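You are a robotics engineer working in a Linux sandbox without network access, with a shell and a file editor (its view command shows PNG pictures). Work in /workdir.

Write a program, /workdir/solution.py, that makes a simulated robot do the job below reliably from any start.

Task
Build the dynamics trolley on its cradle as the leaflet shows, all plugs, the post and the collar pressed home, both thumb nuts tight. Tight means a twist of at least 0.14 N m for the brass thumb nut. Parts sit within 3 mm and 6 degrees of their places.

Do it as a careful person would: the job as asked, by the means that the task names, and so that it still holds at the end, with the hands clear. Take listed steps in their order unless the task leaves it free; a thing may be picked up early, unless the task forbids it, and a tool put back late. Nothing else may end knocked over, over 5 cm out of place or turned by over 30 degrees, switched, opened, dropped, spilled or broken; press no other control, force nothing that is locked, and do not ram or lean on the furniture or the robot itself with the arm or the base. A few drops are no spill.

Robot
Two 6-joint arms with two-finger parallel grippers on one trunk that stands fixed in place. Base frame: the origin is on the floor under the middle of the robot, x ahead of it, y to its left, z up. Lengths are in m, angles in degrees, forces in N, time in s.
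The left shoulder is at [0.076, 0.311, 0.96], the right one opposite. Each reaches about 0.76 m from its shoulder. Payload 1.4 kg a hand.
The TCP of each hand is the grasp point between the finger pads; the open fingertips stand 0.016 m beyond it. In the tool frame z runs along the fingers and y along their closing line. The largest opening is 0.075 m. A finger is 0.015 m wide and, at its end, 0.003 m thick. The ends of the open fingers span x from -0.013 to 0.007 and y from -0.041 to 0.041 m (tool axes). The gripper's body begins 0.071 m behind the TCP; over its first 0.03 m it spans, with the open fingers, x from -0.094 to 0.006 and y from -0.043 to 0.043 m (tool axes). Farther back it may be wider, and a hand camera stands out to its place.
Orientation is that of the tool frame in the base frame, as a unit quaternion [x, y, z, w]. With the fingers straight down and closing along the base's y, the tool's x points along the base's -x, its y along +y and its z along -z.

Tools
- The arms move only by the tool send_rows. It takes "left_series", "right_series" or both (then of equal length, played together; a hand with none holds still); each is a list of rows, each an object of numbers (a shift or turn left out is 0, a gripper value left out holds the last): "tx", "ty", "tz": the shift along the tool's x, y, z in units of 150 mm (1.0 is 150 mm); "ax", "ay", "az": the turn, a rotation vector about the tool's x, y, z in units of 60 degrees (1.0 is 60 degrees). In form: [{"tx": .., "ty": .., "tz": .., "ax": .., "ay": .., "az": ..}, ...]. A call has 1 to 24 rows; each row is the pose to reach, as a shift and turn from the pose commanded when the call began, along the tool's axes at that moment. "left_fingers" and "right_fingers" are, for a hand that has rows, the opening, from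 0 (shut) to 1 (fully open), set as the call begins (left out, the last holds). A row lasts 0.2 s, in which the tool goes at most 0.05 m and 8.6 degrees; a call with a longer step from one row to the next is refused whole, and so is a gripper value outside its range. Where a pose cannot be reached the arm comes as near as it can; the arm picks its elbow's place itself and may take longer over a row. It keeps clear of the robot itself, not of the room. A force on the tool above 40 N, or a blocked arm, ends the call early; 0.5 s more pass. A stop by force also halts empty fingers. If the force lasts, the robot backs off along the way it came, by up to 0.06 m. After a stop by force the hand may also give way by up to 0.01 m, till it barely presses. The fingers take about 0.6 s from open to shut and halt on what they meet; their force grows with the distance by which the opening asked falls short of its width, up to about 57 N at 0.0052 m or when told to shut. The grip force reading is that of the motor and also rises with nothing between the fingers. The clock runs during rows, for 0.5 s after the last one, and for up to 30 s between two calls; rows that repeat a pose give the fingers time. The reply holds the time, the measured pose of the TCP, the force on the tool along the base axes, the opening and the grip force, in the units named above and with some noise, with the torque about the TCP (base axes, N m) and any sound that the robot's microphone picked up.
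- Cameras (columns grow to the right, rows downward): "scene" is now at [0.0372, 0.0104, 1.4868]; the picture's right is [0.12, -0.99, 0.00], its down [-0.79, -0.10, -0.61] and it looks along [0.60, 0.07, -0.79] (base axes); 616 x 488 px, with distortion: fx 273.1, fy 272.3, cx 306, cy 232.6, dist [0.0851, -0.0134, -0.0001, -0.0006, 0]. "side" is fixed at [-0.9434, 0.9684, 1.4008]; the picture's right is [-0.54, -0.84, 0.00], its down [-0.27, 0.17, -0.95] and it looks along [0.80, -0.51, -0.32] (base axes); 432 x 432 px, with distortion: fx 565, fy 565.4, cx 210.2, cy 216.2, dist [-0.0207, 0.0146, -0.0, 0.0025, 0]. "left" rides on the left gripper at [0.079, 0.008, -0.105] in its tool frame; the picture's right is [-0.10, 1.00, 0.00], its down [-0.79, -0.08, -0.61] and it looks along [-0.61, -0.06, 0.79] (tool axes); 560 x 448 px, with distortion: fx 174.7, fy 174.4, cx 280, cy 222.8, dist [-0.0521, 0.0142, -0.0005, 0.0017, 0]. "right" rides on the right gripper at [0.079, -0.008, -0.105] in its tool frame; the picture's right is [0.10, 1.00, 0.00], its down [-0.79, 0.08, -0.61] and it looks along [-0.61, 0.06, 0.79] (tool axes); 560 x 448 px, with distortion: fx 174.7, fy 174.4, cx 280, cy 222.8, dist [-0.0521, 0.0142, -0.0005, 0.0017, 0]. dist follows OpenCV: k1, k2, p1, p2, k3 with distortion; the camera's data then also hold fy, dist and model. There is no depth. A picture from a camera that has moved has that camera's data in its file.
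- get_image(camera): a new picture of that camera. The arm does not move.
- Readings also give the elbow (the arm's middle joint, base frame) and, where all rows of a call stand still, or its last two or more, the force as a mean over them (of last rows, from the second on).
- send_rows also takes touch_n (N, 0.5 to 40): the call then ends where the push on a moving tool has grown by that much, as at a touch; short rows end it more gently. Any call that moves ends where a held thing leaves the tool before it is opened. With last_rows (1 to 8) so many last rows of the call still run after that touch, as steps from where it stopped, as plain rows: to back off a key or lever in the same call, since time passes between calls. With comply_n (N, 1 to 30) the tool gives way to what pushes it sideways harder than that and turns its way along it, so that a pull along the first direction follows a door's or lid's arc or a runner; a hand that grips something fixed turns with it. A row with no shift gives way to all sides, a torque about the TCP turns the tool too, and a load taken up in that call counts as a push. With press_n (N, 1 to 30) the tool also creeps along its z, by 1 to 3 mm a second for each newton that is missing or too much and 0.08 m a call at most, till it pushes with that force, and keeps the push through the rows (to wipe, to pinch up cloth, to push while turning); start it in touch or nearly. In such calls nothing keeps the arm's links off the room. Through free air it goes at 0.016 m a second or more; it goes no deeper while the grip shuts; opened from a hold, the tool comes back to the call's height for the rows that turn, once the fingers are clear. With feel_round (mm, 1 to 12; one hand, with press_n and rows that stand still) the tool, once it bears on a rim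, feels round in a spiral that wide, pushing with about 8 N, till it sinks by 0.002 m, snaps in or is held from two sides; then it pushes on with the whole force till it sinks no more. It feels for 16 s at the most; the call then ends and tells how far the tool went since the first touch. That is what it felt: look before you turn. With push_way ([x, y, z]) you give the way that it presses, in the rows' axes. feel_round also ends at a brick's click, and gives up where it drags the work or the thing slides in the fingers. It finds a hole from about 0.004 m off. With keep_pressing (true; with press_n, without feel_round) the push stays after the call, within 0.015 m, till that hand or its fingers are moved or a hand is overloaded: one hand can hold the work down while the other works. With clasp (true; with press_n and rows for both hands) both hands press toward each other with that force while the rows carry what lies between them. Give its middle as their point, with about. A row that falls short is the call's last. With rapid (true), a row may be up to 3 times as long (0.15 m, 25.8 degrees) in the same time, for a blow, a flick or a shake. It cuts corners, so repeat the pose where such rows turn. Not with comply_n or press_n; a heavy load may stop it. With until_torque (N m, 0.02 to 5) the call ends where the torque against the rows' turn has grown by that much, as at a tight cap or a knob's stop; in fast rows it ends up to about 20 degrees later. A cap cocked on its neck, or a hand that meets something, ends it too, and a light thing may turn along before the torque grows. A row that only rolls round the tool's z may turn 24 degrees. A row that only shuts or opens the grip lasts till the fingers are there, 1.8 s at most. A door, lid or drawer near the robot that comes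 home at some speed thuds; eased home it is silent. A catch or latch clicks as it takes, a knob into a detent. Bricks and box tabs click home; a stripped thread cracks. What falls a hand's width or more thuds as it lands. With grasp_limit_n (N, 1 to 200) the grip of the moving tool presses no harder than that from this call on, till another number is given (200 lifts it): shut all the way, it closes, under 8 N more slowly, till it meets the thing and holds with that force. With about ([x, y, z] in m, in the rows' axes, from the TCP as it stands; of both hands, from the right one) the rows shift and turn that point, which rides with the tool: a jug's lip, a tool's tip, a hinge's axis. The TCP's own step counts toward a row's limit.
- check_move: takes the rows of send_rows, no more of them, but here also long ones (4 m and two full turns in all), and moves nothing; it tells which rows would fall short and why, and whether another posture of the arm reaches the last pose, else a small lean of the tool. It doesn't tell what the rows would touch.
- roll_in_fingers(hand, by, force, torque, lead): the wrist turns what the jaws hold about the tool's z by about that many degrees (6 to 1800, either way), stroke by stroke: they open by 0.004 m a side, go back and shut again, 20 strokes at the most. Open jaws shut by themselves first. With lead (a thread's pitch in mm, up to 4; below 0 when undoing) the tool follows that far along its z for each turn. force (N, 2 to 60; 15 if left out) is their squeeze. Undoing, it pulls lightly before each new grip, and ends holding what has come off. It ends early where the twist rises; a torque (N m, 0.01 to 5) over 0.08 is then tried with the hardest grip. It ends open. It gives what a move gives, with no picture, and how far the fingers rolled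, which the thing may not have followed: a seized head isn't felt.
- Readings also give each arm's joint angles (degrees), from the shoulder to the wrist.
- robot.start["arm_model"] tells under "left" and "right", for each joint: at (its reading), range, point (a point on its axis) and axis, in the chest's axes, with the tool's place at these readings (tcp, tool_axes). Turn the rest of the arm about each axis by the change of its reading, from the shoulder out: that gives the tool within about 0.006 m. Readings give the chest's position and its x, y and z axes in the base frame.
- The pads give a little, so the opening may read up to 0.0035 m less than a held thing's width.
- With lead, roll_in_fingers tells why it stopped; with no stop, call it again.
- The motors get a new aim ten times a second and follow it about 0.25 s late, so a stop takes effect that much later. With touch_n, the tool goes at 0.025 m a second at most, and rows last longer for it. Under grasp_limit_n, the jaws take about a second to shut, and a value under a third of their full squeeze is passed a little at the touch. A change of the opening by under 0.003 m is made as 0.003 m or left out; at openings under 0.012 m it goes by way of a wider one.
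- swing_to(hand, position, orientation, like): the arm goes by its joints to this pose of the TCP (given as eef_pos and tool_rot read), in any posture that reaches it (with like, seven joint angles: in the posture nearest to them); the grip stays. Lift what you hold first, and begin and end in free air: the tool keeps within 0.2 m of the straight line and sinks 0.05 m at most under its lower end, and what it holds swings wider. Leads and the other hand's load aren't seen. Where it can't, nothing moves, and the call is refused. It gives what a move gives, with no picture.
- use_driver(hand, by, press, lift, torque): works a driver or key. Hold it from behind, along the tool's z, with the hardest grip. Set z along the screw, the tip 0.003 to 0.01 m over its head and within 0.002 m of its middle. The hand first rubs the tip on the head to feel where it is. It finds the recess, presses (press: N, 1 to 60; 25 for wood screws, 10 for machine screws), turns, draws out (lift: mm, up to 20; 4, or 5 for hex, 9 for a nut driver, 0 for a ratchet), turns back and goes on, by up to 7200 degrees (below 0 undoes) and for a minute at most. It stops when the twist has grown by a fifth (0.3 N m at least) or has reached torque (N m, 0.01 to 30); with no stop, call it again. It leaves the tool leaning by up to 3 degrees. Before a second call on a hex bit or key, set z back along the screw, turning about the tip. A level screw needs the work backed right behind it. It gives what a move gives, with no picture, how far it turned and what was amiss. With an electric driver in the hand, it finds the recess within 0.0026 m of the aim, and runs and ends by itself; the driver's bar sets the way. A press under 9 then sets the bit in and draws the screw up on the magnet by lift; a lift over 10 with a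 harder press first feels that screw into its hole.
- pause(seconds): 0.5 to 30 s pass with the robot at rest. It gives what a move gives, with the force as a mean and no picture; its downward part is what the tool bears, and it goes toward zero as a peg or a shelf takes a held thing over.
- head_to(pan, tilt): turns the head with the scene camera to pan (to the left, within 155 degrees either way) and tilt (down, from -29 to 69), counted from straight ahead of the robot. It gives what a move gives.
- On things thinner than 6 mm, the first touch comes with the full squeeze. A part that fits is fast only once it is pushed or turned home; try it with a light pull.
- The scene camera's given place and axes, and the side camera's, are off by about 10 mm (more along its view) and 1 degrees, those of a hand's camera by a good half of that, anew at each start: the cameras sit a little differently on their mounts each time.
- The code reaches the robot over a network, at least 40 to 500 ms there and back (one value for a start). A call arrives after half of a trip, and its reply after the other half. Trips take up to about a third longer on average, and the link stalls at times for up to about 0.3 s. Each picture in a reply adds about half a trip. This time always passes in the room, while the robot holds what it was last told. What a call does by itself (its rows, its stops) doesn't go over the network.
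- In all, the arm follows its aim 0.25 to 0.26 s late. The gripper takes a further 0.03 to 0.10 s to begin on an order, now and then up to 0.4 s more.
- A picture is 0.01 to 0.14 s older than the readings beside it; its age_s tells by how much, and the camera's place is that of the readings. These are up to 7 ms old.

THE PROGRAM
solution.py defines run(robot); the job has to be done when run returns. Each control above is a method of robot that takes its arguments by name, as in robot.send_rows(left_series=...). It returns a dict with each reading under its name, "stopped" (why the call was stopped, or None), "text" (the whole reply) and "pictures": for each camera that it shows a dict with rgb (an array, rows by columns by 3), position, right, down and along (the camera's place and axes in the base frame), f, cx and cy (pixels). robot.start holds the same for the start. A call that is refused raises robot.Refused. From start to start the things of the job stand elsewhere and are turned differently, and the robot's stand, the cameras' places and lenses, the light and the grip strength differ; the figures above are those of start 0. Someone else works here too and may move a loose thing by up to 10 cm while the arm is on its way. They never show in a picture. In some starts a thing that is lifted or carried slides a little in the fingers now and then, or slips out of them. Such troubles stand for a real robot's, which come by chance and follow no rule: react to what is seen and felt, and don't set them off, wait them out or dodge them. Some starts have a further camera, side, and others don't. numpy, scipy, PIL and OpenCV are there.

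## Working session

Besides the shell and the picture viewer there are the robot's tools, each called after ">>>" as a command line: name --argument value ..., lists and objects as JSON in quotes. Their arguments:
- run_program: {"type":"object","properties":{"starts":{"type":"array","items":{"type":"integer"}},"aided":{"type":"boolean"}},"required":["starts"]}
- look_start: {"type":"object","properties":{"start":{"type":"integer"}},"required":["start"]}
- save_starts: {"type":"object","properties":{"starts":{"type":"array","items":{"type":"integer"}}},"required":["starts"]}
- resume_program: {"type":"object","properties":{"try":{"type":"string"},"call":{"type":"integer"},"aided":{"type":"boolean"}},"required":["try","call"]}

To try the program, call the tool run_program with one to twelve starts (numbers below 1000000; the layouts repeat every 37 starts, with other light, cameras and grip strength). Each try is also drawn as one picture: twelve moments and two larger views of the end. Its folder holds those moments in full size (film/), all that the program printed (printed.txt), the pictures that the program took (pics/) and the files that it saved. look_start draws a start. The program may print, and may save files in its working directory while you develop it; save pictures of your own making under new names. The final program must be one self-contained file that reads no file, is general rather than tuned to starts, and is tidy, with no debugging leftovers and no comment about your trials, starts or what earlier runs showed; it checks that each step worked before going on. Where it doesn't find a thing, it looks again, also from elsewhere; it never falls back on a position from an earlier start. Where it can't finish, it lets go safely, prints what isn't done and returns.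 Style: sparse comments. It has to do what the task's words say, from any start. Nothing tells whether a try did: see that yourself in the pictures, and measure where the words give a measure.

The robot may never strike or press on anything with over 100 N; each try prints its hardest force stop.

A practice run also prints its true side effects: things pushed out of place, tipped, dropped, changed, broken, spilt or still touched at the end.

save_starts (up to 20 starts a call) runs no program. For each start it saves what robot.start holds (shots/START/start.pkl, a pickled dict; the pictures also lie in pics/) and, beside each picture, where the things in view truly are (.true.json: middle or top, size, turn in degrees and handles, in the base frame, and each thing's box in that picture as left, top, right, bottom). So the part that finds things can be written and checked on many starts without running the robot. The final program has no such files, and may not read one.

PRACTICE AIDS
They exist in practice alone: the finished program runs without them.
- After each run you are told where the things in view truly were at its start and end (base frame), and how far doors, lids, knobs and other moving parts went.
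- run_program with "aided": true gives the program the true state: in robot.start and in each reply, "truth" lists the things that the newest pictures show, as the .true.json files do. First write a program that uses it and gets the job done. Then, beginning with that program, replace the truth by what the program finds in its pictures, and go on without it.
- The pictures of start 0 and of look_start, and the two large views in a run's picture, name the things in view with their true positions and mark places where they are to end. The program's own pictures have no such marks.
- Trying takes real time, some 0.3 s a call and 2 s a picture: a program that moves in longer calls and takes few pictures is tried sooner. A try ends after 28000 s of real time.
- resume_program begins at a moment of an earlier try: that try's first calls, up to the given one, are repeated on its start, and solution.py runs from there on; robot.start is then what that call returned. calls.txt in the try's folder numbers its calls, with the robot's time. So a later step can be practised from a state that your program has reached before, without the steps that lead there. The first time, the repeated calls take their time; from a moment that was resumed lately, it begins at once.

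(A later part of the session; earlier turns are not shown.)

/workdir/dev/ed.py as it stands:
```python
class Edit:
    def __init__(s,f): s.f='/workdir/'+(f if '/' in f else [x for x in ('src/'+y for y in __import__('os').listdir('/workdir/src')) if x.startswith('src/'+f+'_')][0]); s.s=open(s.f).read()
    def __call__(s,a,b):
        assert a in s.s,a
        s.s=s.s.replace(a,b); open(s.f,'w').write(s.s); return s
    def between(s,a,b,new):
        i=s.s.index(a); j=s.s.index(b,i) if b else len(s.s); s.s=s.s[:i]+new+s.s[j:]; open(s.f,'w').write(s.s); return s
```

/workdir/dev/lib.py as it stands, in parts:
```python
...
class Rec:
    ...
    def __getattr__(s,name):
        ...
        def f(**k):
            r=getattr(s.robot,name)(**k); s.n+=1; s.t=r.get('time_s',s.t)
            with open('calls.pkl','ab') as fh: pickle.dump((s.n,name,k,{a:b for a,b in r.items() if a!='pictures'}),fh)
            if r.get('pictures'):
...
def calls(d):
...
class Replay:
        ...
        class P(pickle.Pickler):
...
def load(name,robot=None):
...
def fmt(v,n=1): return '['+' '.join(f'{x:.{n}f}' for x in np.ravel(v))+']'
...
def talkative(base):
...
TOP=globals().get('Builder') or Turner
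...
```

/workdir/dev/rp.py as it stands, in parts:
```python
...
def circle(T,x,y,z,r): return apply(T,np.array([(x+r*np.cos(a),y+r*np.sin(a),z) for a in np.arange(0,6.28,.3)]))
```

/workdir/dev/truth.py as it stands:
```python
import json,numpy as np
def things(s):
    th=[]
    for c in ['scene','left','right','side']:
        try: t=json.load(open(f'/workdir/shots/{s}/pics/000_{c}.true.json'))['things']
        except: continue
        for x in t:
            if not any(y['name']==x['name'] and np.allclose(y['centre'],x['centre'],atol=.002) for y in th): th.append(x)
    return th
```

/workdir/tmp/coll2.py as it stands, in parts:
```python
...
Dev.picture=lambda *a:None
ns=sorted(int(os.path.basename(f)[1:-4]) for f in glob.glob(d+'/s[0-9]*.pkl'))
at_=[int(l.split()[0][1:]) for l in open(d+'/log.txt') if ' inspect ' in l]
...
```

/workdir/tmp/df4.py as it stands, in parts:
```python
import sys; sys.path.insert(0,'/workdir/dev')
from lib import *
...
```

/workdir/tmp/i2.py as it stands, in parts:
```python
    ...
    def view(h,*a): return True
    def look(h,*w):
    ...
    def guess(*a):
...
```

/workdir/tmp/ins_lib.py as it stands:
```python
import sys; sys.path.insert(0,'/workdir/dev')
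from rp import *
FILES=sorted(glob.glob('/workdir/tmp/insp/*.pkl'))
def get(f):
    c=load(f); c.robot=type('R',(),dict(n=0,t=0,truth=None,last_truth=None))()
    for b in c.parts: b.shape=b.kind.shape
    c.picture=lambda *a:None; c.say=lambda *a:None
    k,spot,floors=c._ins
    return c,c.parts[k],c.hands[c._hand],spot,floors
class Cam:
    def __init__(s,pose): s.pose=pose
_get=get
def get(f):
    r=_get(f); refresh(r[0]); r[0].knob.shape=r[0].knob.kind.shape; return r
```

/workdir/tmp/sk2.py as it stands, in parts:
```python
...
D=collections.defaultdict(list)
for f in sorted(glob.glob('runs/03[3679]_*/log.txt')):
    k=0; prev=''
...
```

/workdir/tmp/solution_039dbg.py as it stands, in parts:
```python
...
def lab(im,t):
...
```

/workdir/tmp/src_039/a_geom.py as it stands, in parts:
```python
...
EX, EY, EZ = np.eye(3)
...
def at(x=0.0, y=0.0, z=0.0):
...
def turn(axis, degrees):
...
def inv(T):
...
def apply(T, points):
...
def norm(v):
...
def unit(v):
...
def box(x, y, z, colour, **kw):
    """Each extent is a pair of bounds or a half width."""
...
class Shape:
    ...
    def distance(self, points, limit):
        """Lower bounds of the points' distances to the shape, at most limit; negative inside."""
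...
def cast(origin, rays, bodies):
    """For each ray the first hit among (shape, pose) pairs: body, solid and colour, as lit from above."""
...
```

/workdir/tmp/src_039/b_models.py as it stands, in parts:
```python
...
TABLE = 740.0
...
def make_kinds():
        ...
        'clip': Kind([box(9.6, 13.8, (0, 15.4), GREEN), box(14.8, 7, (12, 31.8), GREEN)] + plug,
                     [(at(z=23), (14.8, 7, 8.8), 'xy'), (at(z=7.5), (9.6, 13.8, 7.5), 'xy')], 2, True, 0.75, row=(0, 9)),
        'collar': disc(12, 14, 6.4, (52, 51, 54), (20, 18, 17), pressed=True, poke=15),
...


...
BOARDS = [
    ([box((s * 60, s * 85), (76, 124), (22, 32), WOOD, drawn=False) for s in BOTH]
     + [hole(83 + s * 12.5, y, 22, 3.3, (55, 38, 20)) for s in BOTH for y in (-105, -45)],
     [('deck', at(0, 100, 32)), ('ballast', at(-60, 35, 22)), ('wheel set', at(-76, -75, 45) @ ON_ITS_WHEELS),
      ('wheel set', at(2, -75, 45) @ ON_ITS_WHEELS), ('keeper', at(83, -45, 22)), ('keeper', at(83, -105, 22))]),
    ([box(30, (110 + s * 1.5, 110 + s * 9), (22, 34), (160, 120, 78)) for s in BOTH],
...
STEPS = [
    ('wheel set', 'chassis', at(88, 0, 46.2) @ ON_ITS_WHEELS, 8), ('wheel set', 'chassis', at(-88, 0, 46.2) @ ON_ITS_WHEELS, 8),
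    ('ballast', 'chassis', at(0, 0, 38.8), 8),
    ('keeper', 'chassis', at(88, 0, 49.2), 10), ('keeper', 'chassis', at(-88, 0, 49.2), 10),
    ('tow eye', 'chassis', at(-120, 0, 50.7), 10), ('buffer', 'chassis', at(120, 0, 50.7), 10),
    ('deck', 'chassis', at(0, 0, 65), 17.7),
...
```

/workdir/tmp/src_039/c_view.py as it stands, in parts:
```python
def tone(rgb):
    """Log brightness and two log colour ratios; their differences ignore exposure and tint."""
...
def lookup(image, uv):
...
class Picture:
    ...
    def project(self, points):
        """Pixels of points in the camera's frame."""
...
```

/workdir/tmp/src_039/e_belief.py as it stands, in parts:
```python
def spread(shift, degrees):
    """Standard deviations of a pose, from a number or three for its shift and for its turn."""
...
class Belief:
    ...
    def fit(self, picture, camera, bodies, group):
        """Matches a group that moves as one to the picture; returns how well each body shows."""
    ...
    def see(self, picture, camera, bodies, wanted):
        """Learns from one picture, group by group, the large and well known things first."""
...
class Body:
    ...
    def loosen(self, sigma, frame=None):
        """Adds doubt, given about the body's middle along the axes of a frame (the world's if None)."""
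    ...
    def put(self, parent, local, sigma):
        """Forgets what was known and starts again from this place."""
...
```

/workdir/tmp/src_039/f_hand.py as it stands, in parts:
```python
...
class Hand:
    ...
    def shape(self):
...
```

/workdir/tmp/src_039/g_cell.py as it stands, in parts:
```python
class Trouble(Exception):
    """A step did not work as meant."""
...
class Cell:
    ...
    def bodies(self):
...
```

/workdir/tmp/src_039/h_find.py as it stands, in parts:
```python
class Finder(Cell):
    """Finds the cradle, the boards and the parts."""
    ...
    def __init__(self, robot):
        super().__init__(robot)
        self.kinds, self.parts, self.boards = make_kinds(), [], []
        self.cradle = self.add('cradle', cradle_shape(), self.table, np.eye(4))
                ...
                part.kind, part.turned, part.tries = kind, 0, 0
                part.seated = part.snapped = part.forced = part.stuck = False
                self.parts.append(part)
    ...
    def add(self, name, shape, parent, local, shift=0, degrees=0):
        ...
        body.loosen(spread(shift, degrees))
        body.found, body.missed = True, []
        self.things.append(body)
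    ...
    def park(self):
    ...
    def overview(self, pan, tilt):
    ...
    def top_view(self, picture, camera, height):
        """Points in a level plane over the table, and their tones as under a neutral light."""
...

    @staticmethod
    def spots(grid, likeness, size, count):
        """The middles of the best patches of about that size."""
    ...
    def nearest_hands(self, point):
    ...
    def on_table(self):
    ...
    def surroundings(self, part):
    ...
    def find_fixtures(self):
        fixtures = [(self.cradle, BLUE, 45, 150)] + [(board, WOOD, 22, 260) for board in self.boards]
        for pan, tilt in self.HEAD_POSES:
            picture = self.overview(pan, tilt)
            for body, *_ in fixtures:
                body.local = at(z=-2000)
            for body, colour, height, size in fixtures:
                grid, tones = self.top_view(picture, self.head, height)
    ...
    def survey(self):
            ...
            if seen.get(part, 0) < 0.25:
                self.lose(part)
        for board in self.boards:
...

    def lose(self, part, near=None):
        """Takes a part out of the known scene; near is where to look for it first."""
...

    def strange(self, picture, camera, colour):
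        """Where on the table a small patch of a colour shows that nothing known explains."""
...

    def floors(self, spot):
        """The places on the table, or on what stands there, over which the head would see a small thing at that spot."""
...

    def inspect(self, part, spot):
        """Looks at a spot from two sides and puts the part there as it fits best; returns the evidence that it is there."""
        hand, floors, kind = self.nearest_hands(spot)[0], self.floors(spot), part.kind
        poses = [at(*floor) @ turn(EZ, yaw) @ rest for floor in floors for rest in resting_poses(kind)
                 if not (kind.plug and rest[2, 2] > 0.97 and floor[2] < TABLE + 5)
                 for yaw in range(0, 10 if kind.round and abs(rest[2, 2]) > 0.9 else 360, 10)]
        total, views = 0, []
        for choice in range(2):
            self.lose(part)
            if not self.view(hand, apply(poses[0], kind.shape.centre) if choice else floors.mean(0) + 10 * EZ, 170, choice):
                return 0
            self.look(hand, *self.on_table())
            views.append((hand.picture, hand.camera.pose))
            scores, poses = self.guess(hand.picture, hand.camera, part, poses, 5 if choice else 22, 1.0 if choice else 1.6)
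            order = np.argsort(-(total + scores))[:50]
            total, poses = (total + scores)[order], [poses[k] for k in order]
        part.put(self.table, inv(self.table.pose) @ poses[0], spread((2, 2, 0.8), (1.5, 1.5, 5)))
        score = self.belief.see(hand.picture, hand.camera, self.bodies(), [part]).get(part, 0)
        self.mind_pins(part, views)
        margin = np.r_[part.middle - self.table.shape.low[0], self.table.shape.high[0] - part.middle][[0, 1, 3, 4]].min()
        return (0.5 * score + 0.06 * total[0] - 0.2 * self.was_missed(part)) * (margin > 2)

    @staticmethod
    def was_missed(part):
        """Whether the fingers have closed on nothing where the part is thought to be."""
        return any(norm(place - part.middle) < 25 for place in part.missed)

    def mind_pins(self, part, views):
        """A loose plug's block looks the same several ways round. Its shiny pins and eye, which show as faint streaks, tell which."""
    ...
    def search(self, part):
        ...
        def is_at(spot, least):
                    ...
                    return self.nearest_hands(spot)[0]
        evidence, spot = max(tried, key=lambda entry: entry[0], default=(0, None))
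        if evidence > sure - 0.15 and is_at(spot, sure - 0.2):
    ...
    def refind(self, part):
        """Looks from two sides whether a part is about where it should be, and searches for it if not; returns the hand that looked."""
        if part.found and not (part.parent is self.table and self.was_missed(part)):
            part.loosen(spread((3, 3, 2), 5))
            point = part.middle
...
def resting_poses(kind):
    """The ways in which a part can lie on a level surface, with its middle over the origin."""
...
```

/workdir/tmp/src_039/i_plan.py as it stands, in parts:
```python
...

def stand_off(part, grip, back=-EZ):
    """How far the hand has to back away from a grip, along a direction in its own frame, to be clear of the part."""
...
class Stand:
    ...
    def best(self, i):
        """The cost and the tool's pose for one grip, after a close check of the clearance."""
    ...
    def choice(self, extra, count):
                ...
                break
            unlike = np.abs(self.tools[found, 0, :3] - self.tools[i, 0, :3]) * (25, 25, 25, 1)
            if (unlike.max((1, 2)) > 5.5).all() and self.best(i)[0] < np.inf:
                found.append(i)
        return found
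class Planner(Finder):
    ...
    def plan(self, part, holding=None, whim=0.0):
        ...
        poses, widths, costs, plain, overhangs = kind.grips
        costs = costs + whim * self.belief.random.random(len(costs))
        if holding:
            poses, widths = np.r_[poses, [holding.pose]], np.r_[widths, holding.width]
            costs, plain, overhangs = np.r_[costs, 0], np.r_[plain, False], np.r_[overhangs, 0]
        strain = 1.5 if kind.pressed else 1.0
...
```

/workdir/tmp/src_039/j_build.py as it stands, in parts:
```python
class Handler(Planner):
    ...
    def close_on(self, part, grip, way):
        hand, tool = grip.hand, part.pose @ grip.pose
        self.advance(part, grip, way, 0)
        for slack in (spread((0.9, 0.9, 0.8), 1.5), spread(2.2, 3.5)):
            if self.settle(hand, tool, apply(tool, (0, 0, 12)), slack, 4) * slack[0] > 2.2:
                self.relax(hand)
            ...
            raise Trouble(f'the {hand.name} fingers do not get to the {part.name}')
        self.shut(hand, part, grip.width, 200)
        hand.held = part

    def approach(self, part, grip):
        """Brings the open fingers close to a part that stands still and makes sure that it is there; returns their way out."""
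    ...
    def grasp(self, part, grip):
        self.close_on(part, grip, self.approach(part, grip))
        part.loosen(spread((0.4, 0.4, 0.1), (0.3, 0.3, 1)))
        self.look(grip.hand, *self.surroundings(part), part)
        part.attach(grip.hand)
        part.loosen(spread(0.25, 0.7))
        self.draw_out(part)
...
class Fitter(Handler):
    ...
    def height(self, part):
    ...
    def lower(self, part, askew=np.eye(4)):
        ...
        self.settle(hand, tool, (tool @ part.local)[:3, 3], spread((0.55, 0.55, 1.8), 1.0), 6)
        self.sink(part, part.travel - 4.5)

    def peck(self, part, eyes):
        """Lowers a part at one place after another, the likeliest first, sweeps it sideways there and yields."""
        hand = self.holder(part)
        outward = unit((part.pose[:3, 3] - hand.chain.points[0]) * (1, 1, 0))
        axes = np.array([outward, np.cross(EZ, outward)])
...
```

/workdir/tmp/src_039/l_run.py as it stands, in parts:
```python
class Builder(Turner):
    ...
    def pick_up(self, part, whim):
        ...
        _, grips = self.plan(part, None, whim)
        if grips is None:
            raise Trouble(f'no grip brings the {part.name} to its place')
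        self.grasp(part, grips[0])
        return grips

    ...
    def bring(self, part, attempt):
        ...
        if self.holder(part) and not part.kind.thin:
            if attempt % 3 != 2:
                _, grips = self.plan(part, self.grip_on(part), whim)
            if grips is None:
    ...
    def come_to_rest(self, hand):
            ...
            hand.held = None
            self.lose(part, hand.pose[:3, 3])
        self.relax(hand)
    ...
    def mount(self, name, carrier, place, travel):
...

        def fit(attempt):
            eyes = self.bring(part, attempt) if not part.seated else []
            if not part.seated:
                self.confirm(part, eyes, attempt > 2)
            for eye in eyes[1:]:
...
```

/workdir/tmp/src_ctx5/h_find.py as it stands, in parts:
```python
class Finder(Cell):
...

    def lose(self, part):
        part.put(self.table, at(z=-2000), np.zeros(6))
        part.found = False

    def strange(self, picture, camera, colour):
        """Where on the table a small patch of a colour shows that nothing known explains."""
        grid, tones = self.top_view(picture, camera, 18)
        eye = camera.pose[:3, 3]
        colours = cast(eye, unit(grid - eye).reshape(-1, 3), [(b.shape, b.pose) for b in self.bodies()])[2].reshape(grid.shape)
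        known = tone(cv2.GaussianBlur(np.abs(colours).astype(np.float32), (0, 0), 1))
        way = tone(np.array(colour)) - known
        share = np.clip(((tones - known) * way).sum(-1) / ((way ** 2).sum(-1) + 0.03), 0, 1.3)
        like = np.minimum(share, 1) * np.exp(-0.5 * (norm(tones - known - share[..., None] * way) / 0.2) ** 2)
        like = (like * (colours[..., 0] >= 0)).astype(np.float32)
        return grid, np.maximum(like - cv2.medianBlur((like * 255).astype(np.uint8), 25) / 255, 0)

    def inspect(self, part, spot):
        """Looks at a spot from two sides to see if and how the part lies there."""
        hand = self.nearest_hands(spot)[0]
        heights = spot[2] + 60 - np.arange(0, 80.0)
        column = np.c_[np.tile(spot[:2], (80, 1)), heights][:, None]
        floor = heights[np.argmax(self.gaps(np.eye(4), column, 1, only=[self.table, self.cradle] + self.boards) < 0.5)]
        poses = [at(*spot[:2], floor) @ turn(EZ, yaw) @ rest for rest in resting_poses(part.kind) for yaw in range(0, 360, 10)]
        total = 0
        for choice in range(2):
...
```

```bash
cd /workdir && cat > tmp/e60.py <<'E'
import sys; sys.path.insert(0,'/workdir/dev')
from ed import Edit
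h=Edit('h')
h("self.kinds, self.parts, self.boards = make_kinds(), [], []","self.kinds, self.parts, self.boards, self.memories = make_kinds(), [], [], []")
h("part.seated = part.snapped = part.forced = part.stuck = False","part.seated = part.snapped = part.forced = part.stuck = part.slid = False")
h("body.found, body.missed = True, []","body.found, body.missed, body.failed = True, [], []")
h.between("    def lose(self","    def strange(",'''    def lose(self, part):
        """Takes a part out of the known scene, and keeps where it has last been and where it has last rested."""
        if part.found:
            part.near = part.middle
            part.rested = part.rested if part.parent in self.hands else part.pose
        part.put(self.table, at(z=-2000), np.zeros(6))
        part.found = False

    def memorise(self):
        """Keeps the first and the latest picture of the table, against which a strayed part shows."""
        self.park()
        self.memories[1:] = [(self.overview(*self.HEAD_POSES[0]).tones(0.7), [body.pose for body in self.things])]

    def news(self, picture, tones, poses):
        """How much each pixel has changed since such a picture, but for where known things have come or gone."""
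        change = picture.tones(0.7) - tones
        change = np.clip(10 * norm(change - np.median(change, (0, 1))) - 0.3, 0, 1).astype(np.float32)
        for body, pose in zip(self.things, poses):
            for T in (pose, body.pose) if norm((pose - body.pose)[:3, 3]) > 8 else ():
                hull = cv2.convexHull(picture.project(apply(inv(self.head.pose) @ T, body.shape.corners)).astype(np.int32))
                cv2.polylines(cv2.fillConvexPoly(change, hull, 0), [hull], True, 0, 5)
        return change

''')
h.between("    def strange(","    def floors(",'''    def strange(self, picture, colour, memories):
        """Where on the table the head sees a change, or a small patch of a colour, that nothing known explains."""
        grid, tones = self.top_view(picture, self.head, 18)
        eye = self.head.pose[:3, 3]
        colours = cast(eye, unit(grid - eye).reshape(-1, 3), [(b.shape, b.pose) for b in self.bodies()])[2].reshape(grid.shape)
        known = tone(cv2.GaussianBlur(np.abs(colours).astype(np.float32), (0, 0), 1))
        way = tone(np.array(colour)) - known
        share = np.clip(((tones - known) * way).sum(-1) / ((way ** 2).sum(-1) + 0.03), 0, 1.3)
        like = np.minimum(share, 1) * np.exp(-0.5 * (norm(tones - known - share[..., None] * way) / 0.2) ** 2)
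        plain = (colours[..., 0] >= 0) & (self.table.shape.distance(apply(inv(self.table.pose), grid), 30) < 19)
        like = np.maximum(like - cv2.medianBlur((like * plain * 255).astype(np.uint8), 25) / 255, 0)
        if memories:
            change = np.mean([self.news(picture, *memory) for memory in memories], 0)
            like = 0.5 * like + lookup(change, picture.project(apply(inv(self.head.pose), grid)))[..., 0]
        return grid, like * plain

    def likely_spots(self, part):
        """The spots, on the head's sight lines, at which a lost part may be."""
        for n, (pan, tilt) in enumerate(self.HEAD_POSES):
            self.park()
            picture = self.overview(pan, tilt)
            self.belief.see(picture, self.head, self.bodies(), self.on_table())
            grid, like = self.strange(picture, part.kind.colour, [] if n else self.memories)
            like *= 0.3 + 0.7 * np.exp(-(norm((grid - part.near)[..., :2]) / 200) ** 4)
            spots = list(self.spots(grid, like, 30, 3))
            for k, reach in itertools.product(range(len(spots)), (2, 1.2) if part.kind.shape.radius > 40 else ()):
                spots[k] = np.average(grid, (0, 1), like ** 2 * (norm(grid - spots[k]) < reach * part.kind.shape.radius))
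            eye, middle = self.head.pose[:3, 3], apply(part.rested, part.kind.shape.centre)
            spots.insert(1, eye + (middle - eye) * (grid[0, 0, 2] - eye[2]) / (middle[2] - eye[2]))
            yield from spots

''')
h.between("    def inspect(","    @staticmethod\n    def was_missed",'''    def inspect(self, part, spot):
        """Looks at a spot from two sides and puts the part there as it fits best; returns the evidence that it is there."""
        hand, floors, kind, size = self.nearest_hands(spot)[0], self.floors(spot), part.kind, part.kind.shape.radius
        notch, middle = min(10, 500 / size), apply(part.rested, kind.shape.centre)
        poses = [at(*floor) @ turn(EZ, yaw) @ rest for floor in floors for rest in resting_poses(kind)
                 if not (kind.plug and rest[2, 2] > 0.97 and floor[2] < TABLE + 5)
                 for yaw in np.arange(0, notch if kind.round and abs(rest[2, 2]) > 0.9 else 360, notch)]
        if norm(floors - middle).min() < size + 25:
            poses += [at(*middle) @ turn(EZ, k * notch / 2) @ at(*-middle) @ part.rested for k in range(-8, 9)]
        total, views = 0, []
        for second in (False, True):
            self.lose(part)
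            point = apply(poses[0], kind.shape.centre) if second else floors.mean(0) + 10 * EZ
            if not self.view(hand, point, max(170, 2.2 * size), second + len(part.missed) % 3):
                return 0
            self.look(hand, *self.on_table())
            views.append((hand.picture, hand.camera.pose))
            reach, blur = (5, 1.0) if second else (max(22, 0.35 * size), 1.6)
            scores, poses = self.guess(hand.picture, hand.camera, part, poses, reach, blur)
            order = np.argsort(-(total + scores))[:50]
            total, poses = (total + scores)[order], [poses[k] for k in order]
        part.put(self.table, inv(self.table.pose) @ poses[0], spread((2, 2, 0.8), (1.5, 1.5, 5)))
        score = self.belief.see(hand.picture, hand.camera, self.bodies(), [part]).get(part, 0)
        self.mind_pins(part, views)
        margin = np.r_[part.middle - self.table.shape.low[0], self.table.shape.high[0] - part.middle][[0, 1, 3, 4]].min()
        return (0.5 * score + 0.06 * total[0] - 0.2 * self.was_missed(part)) * (margin > 2)

''')
h('"""Whether the fingers have closed on nothing where the part is thought to be."""','"""Whether the part could not be had where it is thought to be."""')
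h.between("        for pan, tilt in self.HEAD_POSES:\n            self.park()\n            picture = self.overview(pan, tilt)\n            self.belief.see(picture, self.head, self.bodies(), self.on_table())\n            grid, like = self.strange(picture, self.head,","        evidence, spot = max(tried",'''        for spot in self.likely_spots(part):
            if all(norm(spot - other) > 15 for _, other in tried) and is_at(spot, sure):
                return self.nearest_hands(spot)[0]
''')
h("        if part.found and not (part.parent is self.table and self.was_missed(part)):\n","        doubts = sum((part.parent is self.table, self.was_missed(part), part.kind.shows < 0))\n        if part.found and doubts < 2:\n")
b=Edit('b')
b("(9.6, 13.8, 7.5), 'xy')], 2, True, 0.75, row=(0, 9)),","(9.6, 13.8, 7.5), 'xy')], 2, True, 0.75, row=(0, 9),\n                     spared=[box(9.6, 13.8, (15, 18), None)]),")
j=Edit('j')
j('''        self.close_on(part, grip, self.approach(part, grip))
        part.loosen(spread((0.4, 0.4, 0.1), (0.3, 0.3, 1)))
        self.look(grip.hand, *self.surroundings(part), part)
''','''        self.close_on(part, grip, self.approach(part, grip))
        part.loosen(spread((0.4, 0.4, 0.1), (0.3, 0.3, 1)))
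        self.look(grip.hand, *self.surroundings(part), part)
        part.rested, part.slid = part.pose, False
''')
j('''        hand, tool = grip.hand, part.pose @ grip.pose
        self.advance(part, grip, way, 0)
''','''        hand, tool = grip.hand, part.pose @ grip.pose
        part.failed.append(grip.pose)
        self.advance(part, grip, way, 0)
''')
j('''        self.shut(hand, part, grip.width, 200)
        hand.held = part
''','''        self.shut(hand, part, grip.width, 200)
        part.failed.pop()
        hand.held = part
''')
j('''        self.sink(part, part.travel - 4.5)

''','''        self.sink(part, part.travel - 4.5)
        if self.height(part) > part.travel + 7:
            part.local, part.slid = inv(hand.pose) @ at(z=part.travel - self.height(part)) @ part.pose, True
            raise Trouble(f'the {part.name} touches too soon')

''')
i=Edit('i')
i("        costs = costs + whim * self.belief.random.random(len(costs))\n","        costs = costs + whim * self.belief.random.random(len(costs))\n        for pose in part.failed:\n            costs += unlikeness(poses[:, None], kind.same @ pose).min(1) < 9\n")
i('''            unlike = np.abs(self.tools[found, 0, :3] - self.tools[i, 0, :3]) * (25, 25, 25, 1)
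            if (unlike.max((1, 2)) > 5.5).all() and self.best(i)[0] < np.inf:
''','''            if (unlikeness(self.tools[found, 0], self.tools[i, 0]) > 5.5).all() and self.best(i)[0] < np.inf:
''')
i('''def stand_off(''','''def unlikeness(poses, others):
    """About how far, in mm, the pads lie apart in two poses of the tool."""
    return (np.abs(poses - others) * (25, 25, 25, 1)).max((-2, -1))


def stand_off(''')
l=Edit('l')
l("        if grips is None:\n            raise Trouble(f'no grip brings the {part.name} to its place')\n        self.grasp","        if grips is None:\n            part.missed.append(part.middle)\n            raise Trouble(f'no grip brings the {part.name} to its place')\n        self.grasp")
l("if attempt % 3 != 2:\n                _, grips","if attempt % 3 != 2 and not part.slid:\n                _, grips")
l("self.lose(part, hand.pose[:3, 3])","self.lose(part)")
l('''        def fit(attempt):
''','''        def fit(attempt):
            if not attempt:
                self.memorise()
''')
E
python3 tmp/e60.py && grep -n "\.near\|rested" src/*.py && python3 -c "import numpy; print(numpy.__version__)"; ls tmp/insp | tr '\n' ' '; cat tmp/i2.py
```

```text
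src/g_cell.py:163:        self.follow(hand, [hand.nearest(blend(start, T, (k + 1) / count)) for k in range(count)], **options)
src/g_cell.py:194:            pose, goal = goal, hand.nearest(goal)
src/h_find.py:199:        """Takes a part out of the known scene, and keeps where it has last been and where it has last rested."""
src/h_find.py:201:            part.near = part.middle
src/h_find.py:202:            part.rested = part.rested if part.parent in self.hands else part.pose
src/h_find.py:244:            like *= 0.3 + 0.7 * np.exp(-(norm((grid - part.near)[..., :2]) / 200) ** 4)
src/h_find.py:248:            eye, middle = self.head.pose[:3, 3], apply(part.rested, part.kind.shape.centre)
src/h_find.py:267:        hand, floors, kind, size = self.nearest_hands(spot)[0], self.floors(spot), part.kind, part.kind.shape.radius
src/h_find.py:268:        notch, middle = min(10, 500 / size), apply(part.rested, kind.shape.centre)
src/h_find.py:273:            poses += [at(*middle) @ turn(EZ, k * notch / 2) @ at(*-middle) @ part.rested for k in range(-8, 9)]
src/h_find.py:342:                return self.nearest_hands(spot)[0]
src/h_find.py:345:            return self.nearest_hands(spot)[0]
src/h_find.py:354:            hand, scores, views = self.nearest_hands(point)[0], [], []
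src/j_build.py:87:        part.rested, part.slid = part.pose, False
src/j_build.py:114:        hand, (poses, widths, costs, *_) = self.nearest_hands(knob.middle)[0], knob.kind.grips
src/j_build.py:380:        return hand.pose_at(hand.nearest(touching) + (6 + 2 * part.kind.corner.any()) * up)
src/j_build.py:588:        ready = hand.pose_at(hand.nearest(tool) + 6 * up)
src/k_turn.py:36:        return [hand.nearest(T) for T in at(z=-0.5) @ nut.carrier.pose @ np.array(places) @ grips]
2.3.5
033_start117_0165.pkl 033_start117_0263.pkl 033_start120_0247.pkl 033_start126_0488.pkl 033_start126_0574.pkl 033_start126_0693.pkl 033_start126_0697.pkl 033_start126_0701.pkl 033_start126_0709.pkl 033_start126_0715.pkl 033_start126_0720.pkl 033_start126_0728.pkl 033_start126_0732.pkl 033_start126_0739.pkl 033_start126_0748.pkl 033_start126_0752.pkl 033_start126_0756.pkl 033_start126_0765.pkl 033_start126_0779.pkl 033_start126_0784.pkl 033_start126_0800.pkl 033_start126_0805.pkl 033_start126_0811.pkl 033_start126_0820.pkl 033_start126_0827.pkl 033_start126_0834.pkl 033_start126_0844.pkl 033_start126_0850.pkl 033_start126_0855.pkl 033_start126_0866.pkl 033_start126_0873.pkl 033_start126_0883.pkl 033_start132_0755.pkl 033_start132_1956.pkl 033_start132_1961.pkl 033_start132_1966.pkl 033_start132_1973.pkl 033_start141_0218.pkl 033_start144_0301.pkl 036_start148_0133.pkl 036_start148_0189.pkl 036_start148_0283.pkl 036_start149_0263.pkl 036_start149_0534.pkl 036_start151_0164.pkl 036_start151_0272.pkl 036_start153_0360.pkl 036_start155_0169.pkl 036_start155_0246.pkl 037_start188_0213.pkl 037_start188_0217.pkl 037_start188_0221.pkl 037_start188_0247.pkl 037_start188_0330.pkl 037_start197_0207.pkl 037_start203_0199.pkl 037_start205_0338.pkl 037_start208_0226.pkl 037_start216_0368.pkl 037_start219_0284.pkl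 from ins_lib import *
import gc
for f in FILES[int(sys.argv[1])::2]:
    gc.collect(); c,part,hand,spot,floors=get(f); part.missed=[]; part.found=False
    views=list(c._views); q2=hand.q.copy(); loc2=hand.local.copy(); k=[0]
    def view(h,*a): return True
    def look(h,*w):
        pic,cam=views[k[0]]; k[0]+=1; h.picture=pic
        h.q=q2 if k[0]==2 else h.joints(cam@inv(h.camera.local))
    c.view=view; c.look=look; c.floors=lambda s:floors
    gs=Finder.guess; got=[]
    def guess(*a):
        r=gs(c,*a); got.append(r[0].max()); return r
    c.guess=guess
    before=[]
    def mind(p,v):
        a=p.local.copy(); Finder.mind_pins(c,p,v); before.append(angle(a,p.local))
    c.mind_pins=mind
    ev=Finder.inspect(c,part,spot)
    print(os.path.basename(f)[:-4],part.name,six(unstep(part.pose)),'ev %.2f'%ev,'best guesses',fmt(got),'flip',round(before[0]),flush=True)
```

```bash
cd /workdir/tmp && cat > sp.py <<'E'
import sys; sys.path.insert(0,'/workdir/dev')
from lib import *
Dev=talkative(TOP)
ims=[]
for d in sorted(glob.glob('/workdir/runs/03[679]_*')):
    L=calls(d); run=os.path.basename(d)
    ns=sorted(int(os.path.basename(f)[1:-4]) for f in glob.glob(d+'/s[0-9]*.pkl')); done=set()
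    for n,v in L.items():
        if v[0]=='head_to' and (v[1]['pan'],v[1]['tilt'])==(0,52) and n>6 and os.path.exists(f'{d}/raw/{n+1:04d}.pkl'):
            s=max(k for k in ns if k<n)
            if s in done: continue
            done.add(s); c=load(f'{d}/s{s}.pkl'); k=sum(p.seated for p in c.parts); name=STEPS[k][0]
            if name=='keeper' and len(sys.argv)<2: continue
            part=min((p for p in c.parts if p.name==name and not p.seated),key=lambda p:not p.found)
            get=lambda n:Picture(pickle.load(open(f'{d}/raw/{n:04d}.pkl','rb'))['pictures']['scene'])
            nom=[b.pose@pl for b,(e,pls) in zip(c.boards,BOARDS) for _,pl in pls]
            c.memories=[(get(6).tones(0.7),[nom[c.parts.index(b)] if b in c.parts else b.pose for b in c.things])]
            part.rested=nom[c.parts.index(part)]; c.lose(part); P=get(n+1)
            def overview(*a):
                c.head.put(None,P.stated,np.zeros(6)); c.head.loosen(spread((8,8,15),1.0),P.stated); return P
            c.overview=overview; c.park=lambda:None
            st=Finder.strange; got=[]
            def strange(*a): r=st(c,*a); got.append(r); return r
            c.strange=strange
            g=c.likely_spots(part); spots=[next(g)]; grid_,like=got[0]
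            for sp in g:
                if len(got)>1: break
                spots.append(sp)
            old=[l.split('inspect')[1][:70].strip() for l in open(d+'/log.txt') if ' inspect ' in l and n<int(l.split()[0][1:])<n+12]
            print(run,n,name,[fmt(s[:2],0) for s in spots],'| old',old[:1])
            im=np.clip(like[:190,60:480]*255,0,255).astype(np.uint8); im=cv2.cvtColor(im,cv2.COLOR_GRAY2BGR)
            for j,sp in enumerate(spots): cv2.circle(im,(int((sp[1]+800)/3-60),int((sp[0]-170)/3)),9,[(0,255,0),(255,128,0),(0,0,255),(0,0,255)][j],1)
            ims.append(lab(np.ascontiguousarray(im[::-1,::-1]),f'{run[-3:]} {name}'))
grid(ims,4)
E
OMP_NUM_THREADS=1 python3 sp.py 1
```

```text
Traceback (most recent call last):
  File "/workdir/tmp/sp.py", line 25, in <module>
    g=c.likely_spots(part); spots=[next(g)]; grid_,like=got[0]
                                   ~~~~^^^
  File "/workdir/src/h_find.py", line 242, in likely_spots
    self.belief.see(picture, self.head, self.bodies(), self.on_table())
    ~~~~~~~~~~~~~~~^^^^^^^^^^^^^^^^^^^^^^^^^^^^^^^^^^^^^^^^^^^^^^^^^^^^
  File "/workdir/src/e_belief.py", line 129, in see
    scores.update(self.fit(picture, camera, bodies, group))
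                  ~~~~~~~~^^^^^^^^^^^^^^^^^^^^^^^^^^^^^^^^
  File "/workdir/src/e_belief.py", line 80, in fit
    outline, total = trace(), np.zeros(n)
                     ~~~~~^^
  File "/workdir/src/e_belief.py", line 78, in trace
    return Outline(picture, camera.pose, [(b.shape, b.pose) for b in bodies], wanted)
  File "/workdir/src/c_view.py", line 91, in __init__
    hit, solid, colour = cast(eye, unit(points + offsets * out - eye).reshape(-1, 3), bodies)
                         ~~~~^^^^^^^^^^^^^^^^^^^^^^^^^^^^^^^^^^^^^^^^^^^^^^^^^^^^^^^^^^^^^^^^
  File "/workdir/src/a_geom.py", line 217, in cast
    light *= 1 + shape.solids[k].glint * (1 - T[2, 2] ** 2)
                 ^^^^^^^^^^^^^^^^^^^^^
AttributeError: 'Solid' object has no attribute 'glint'
```

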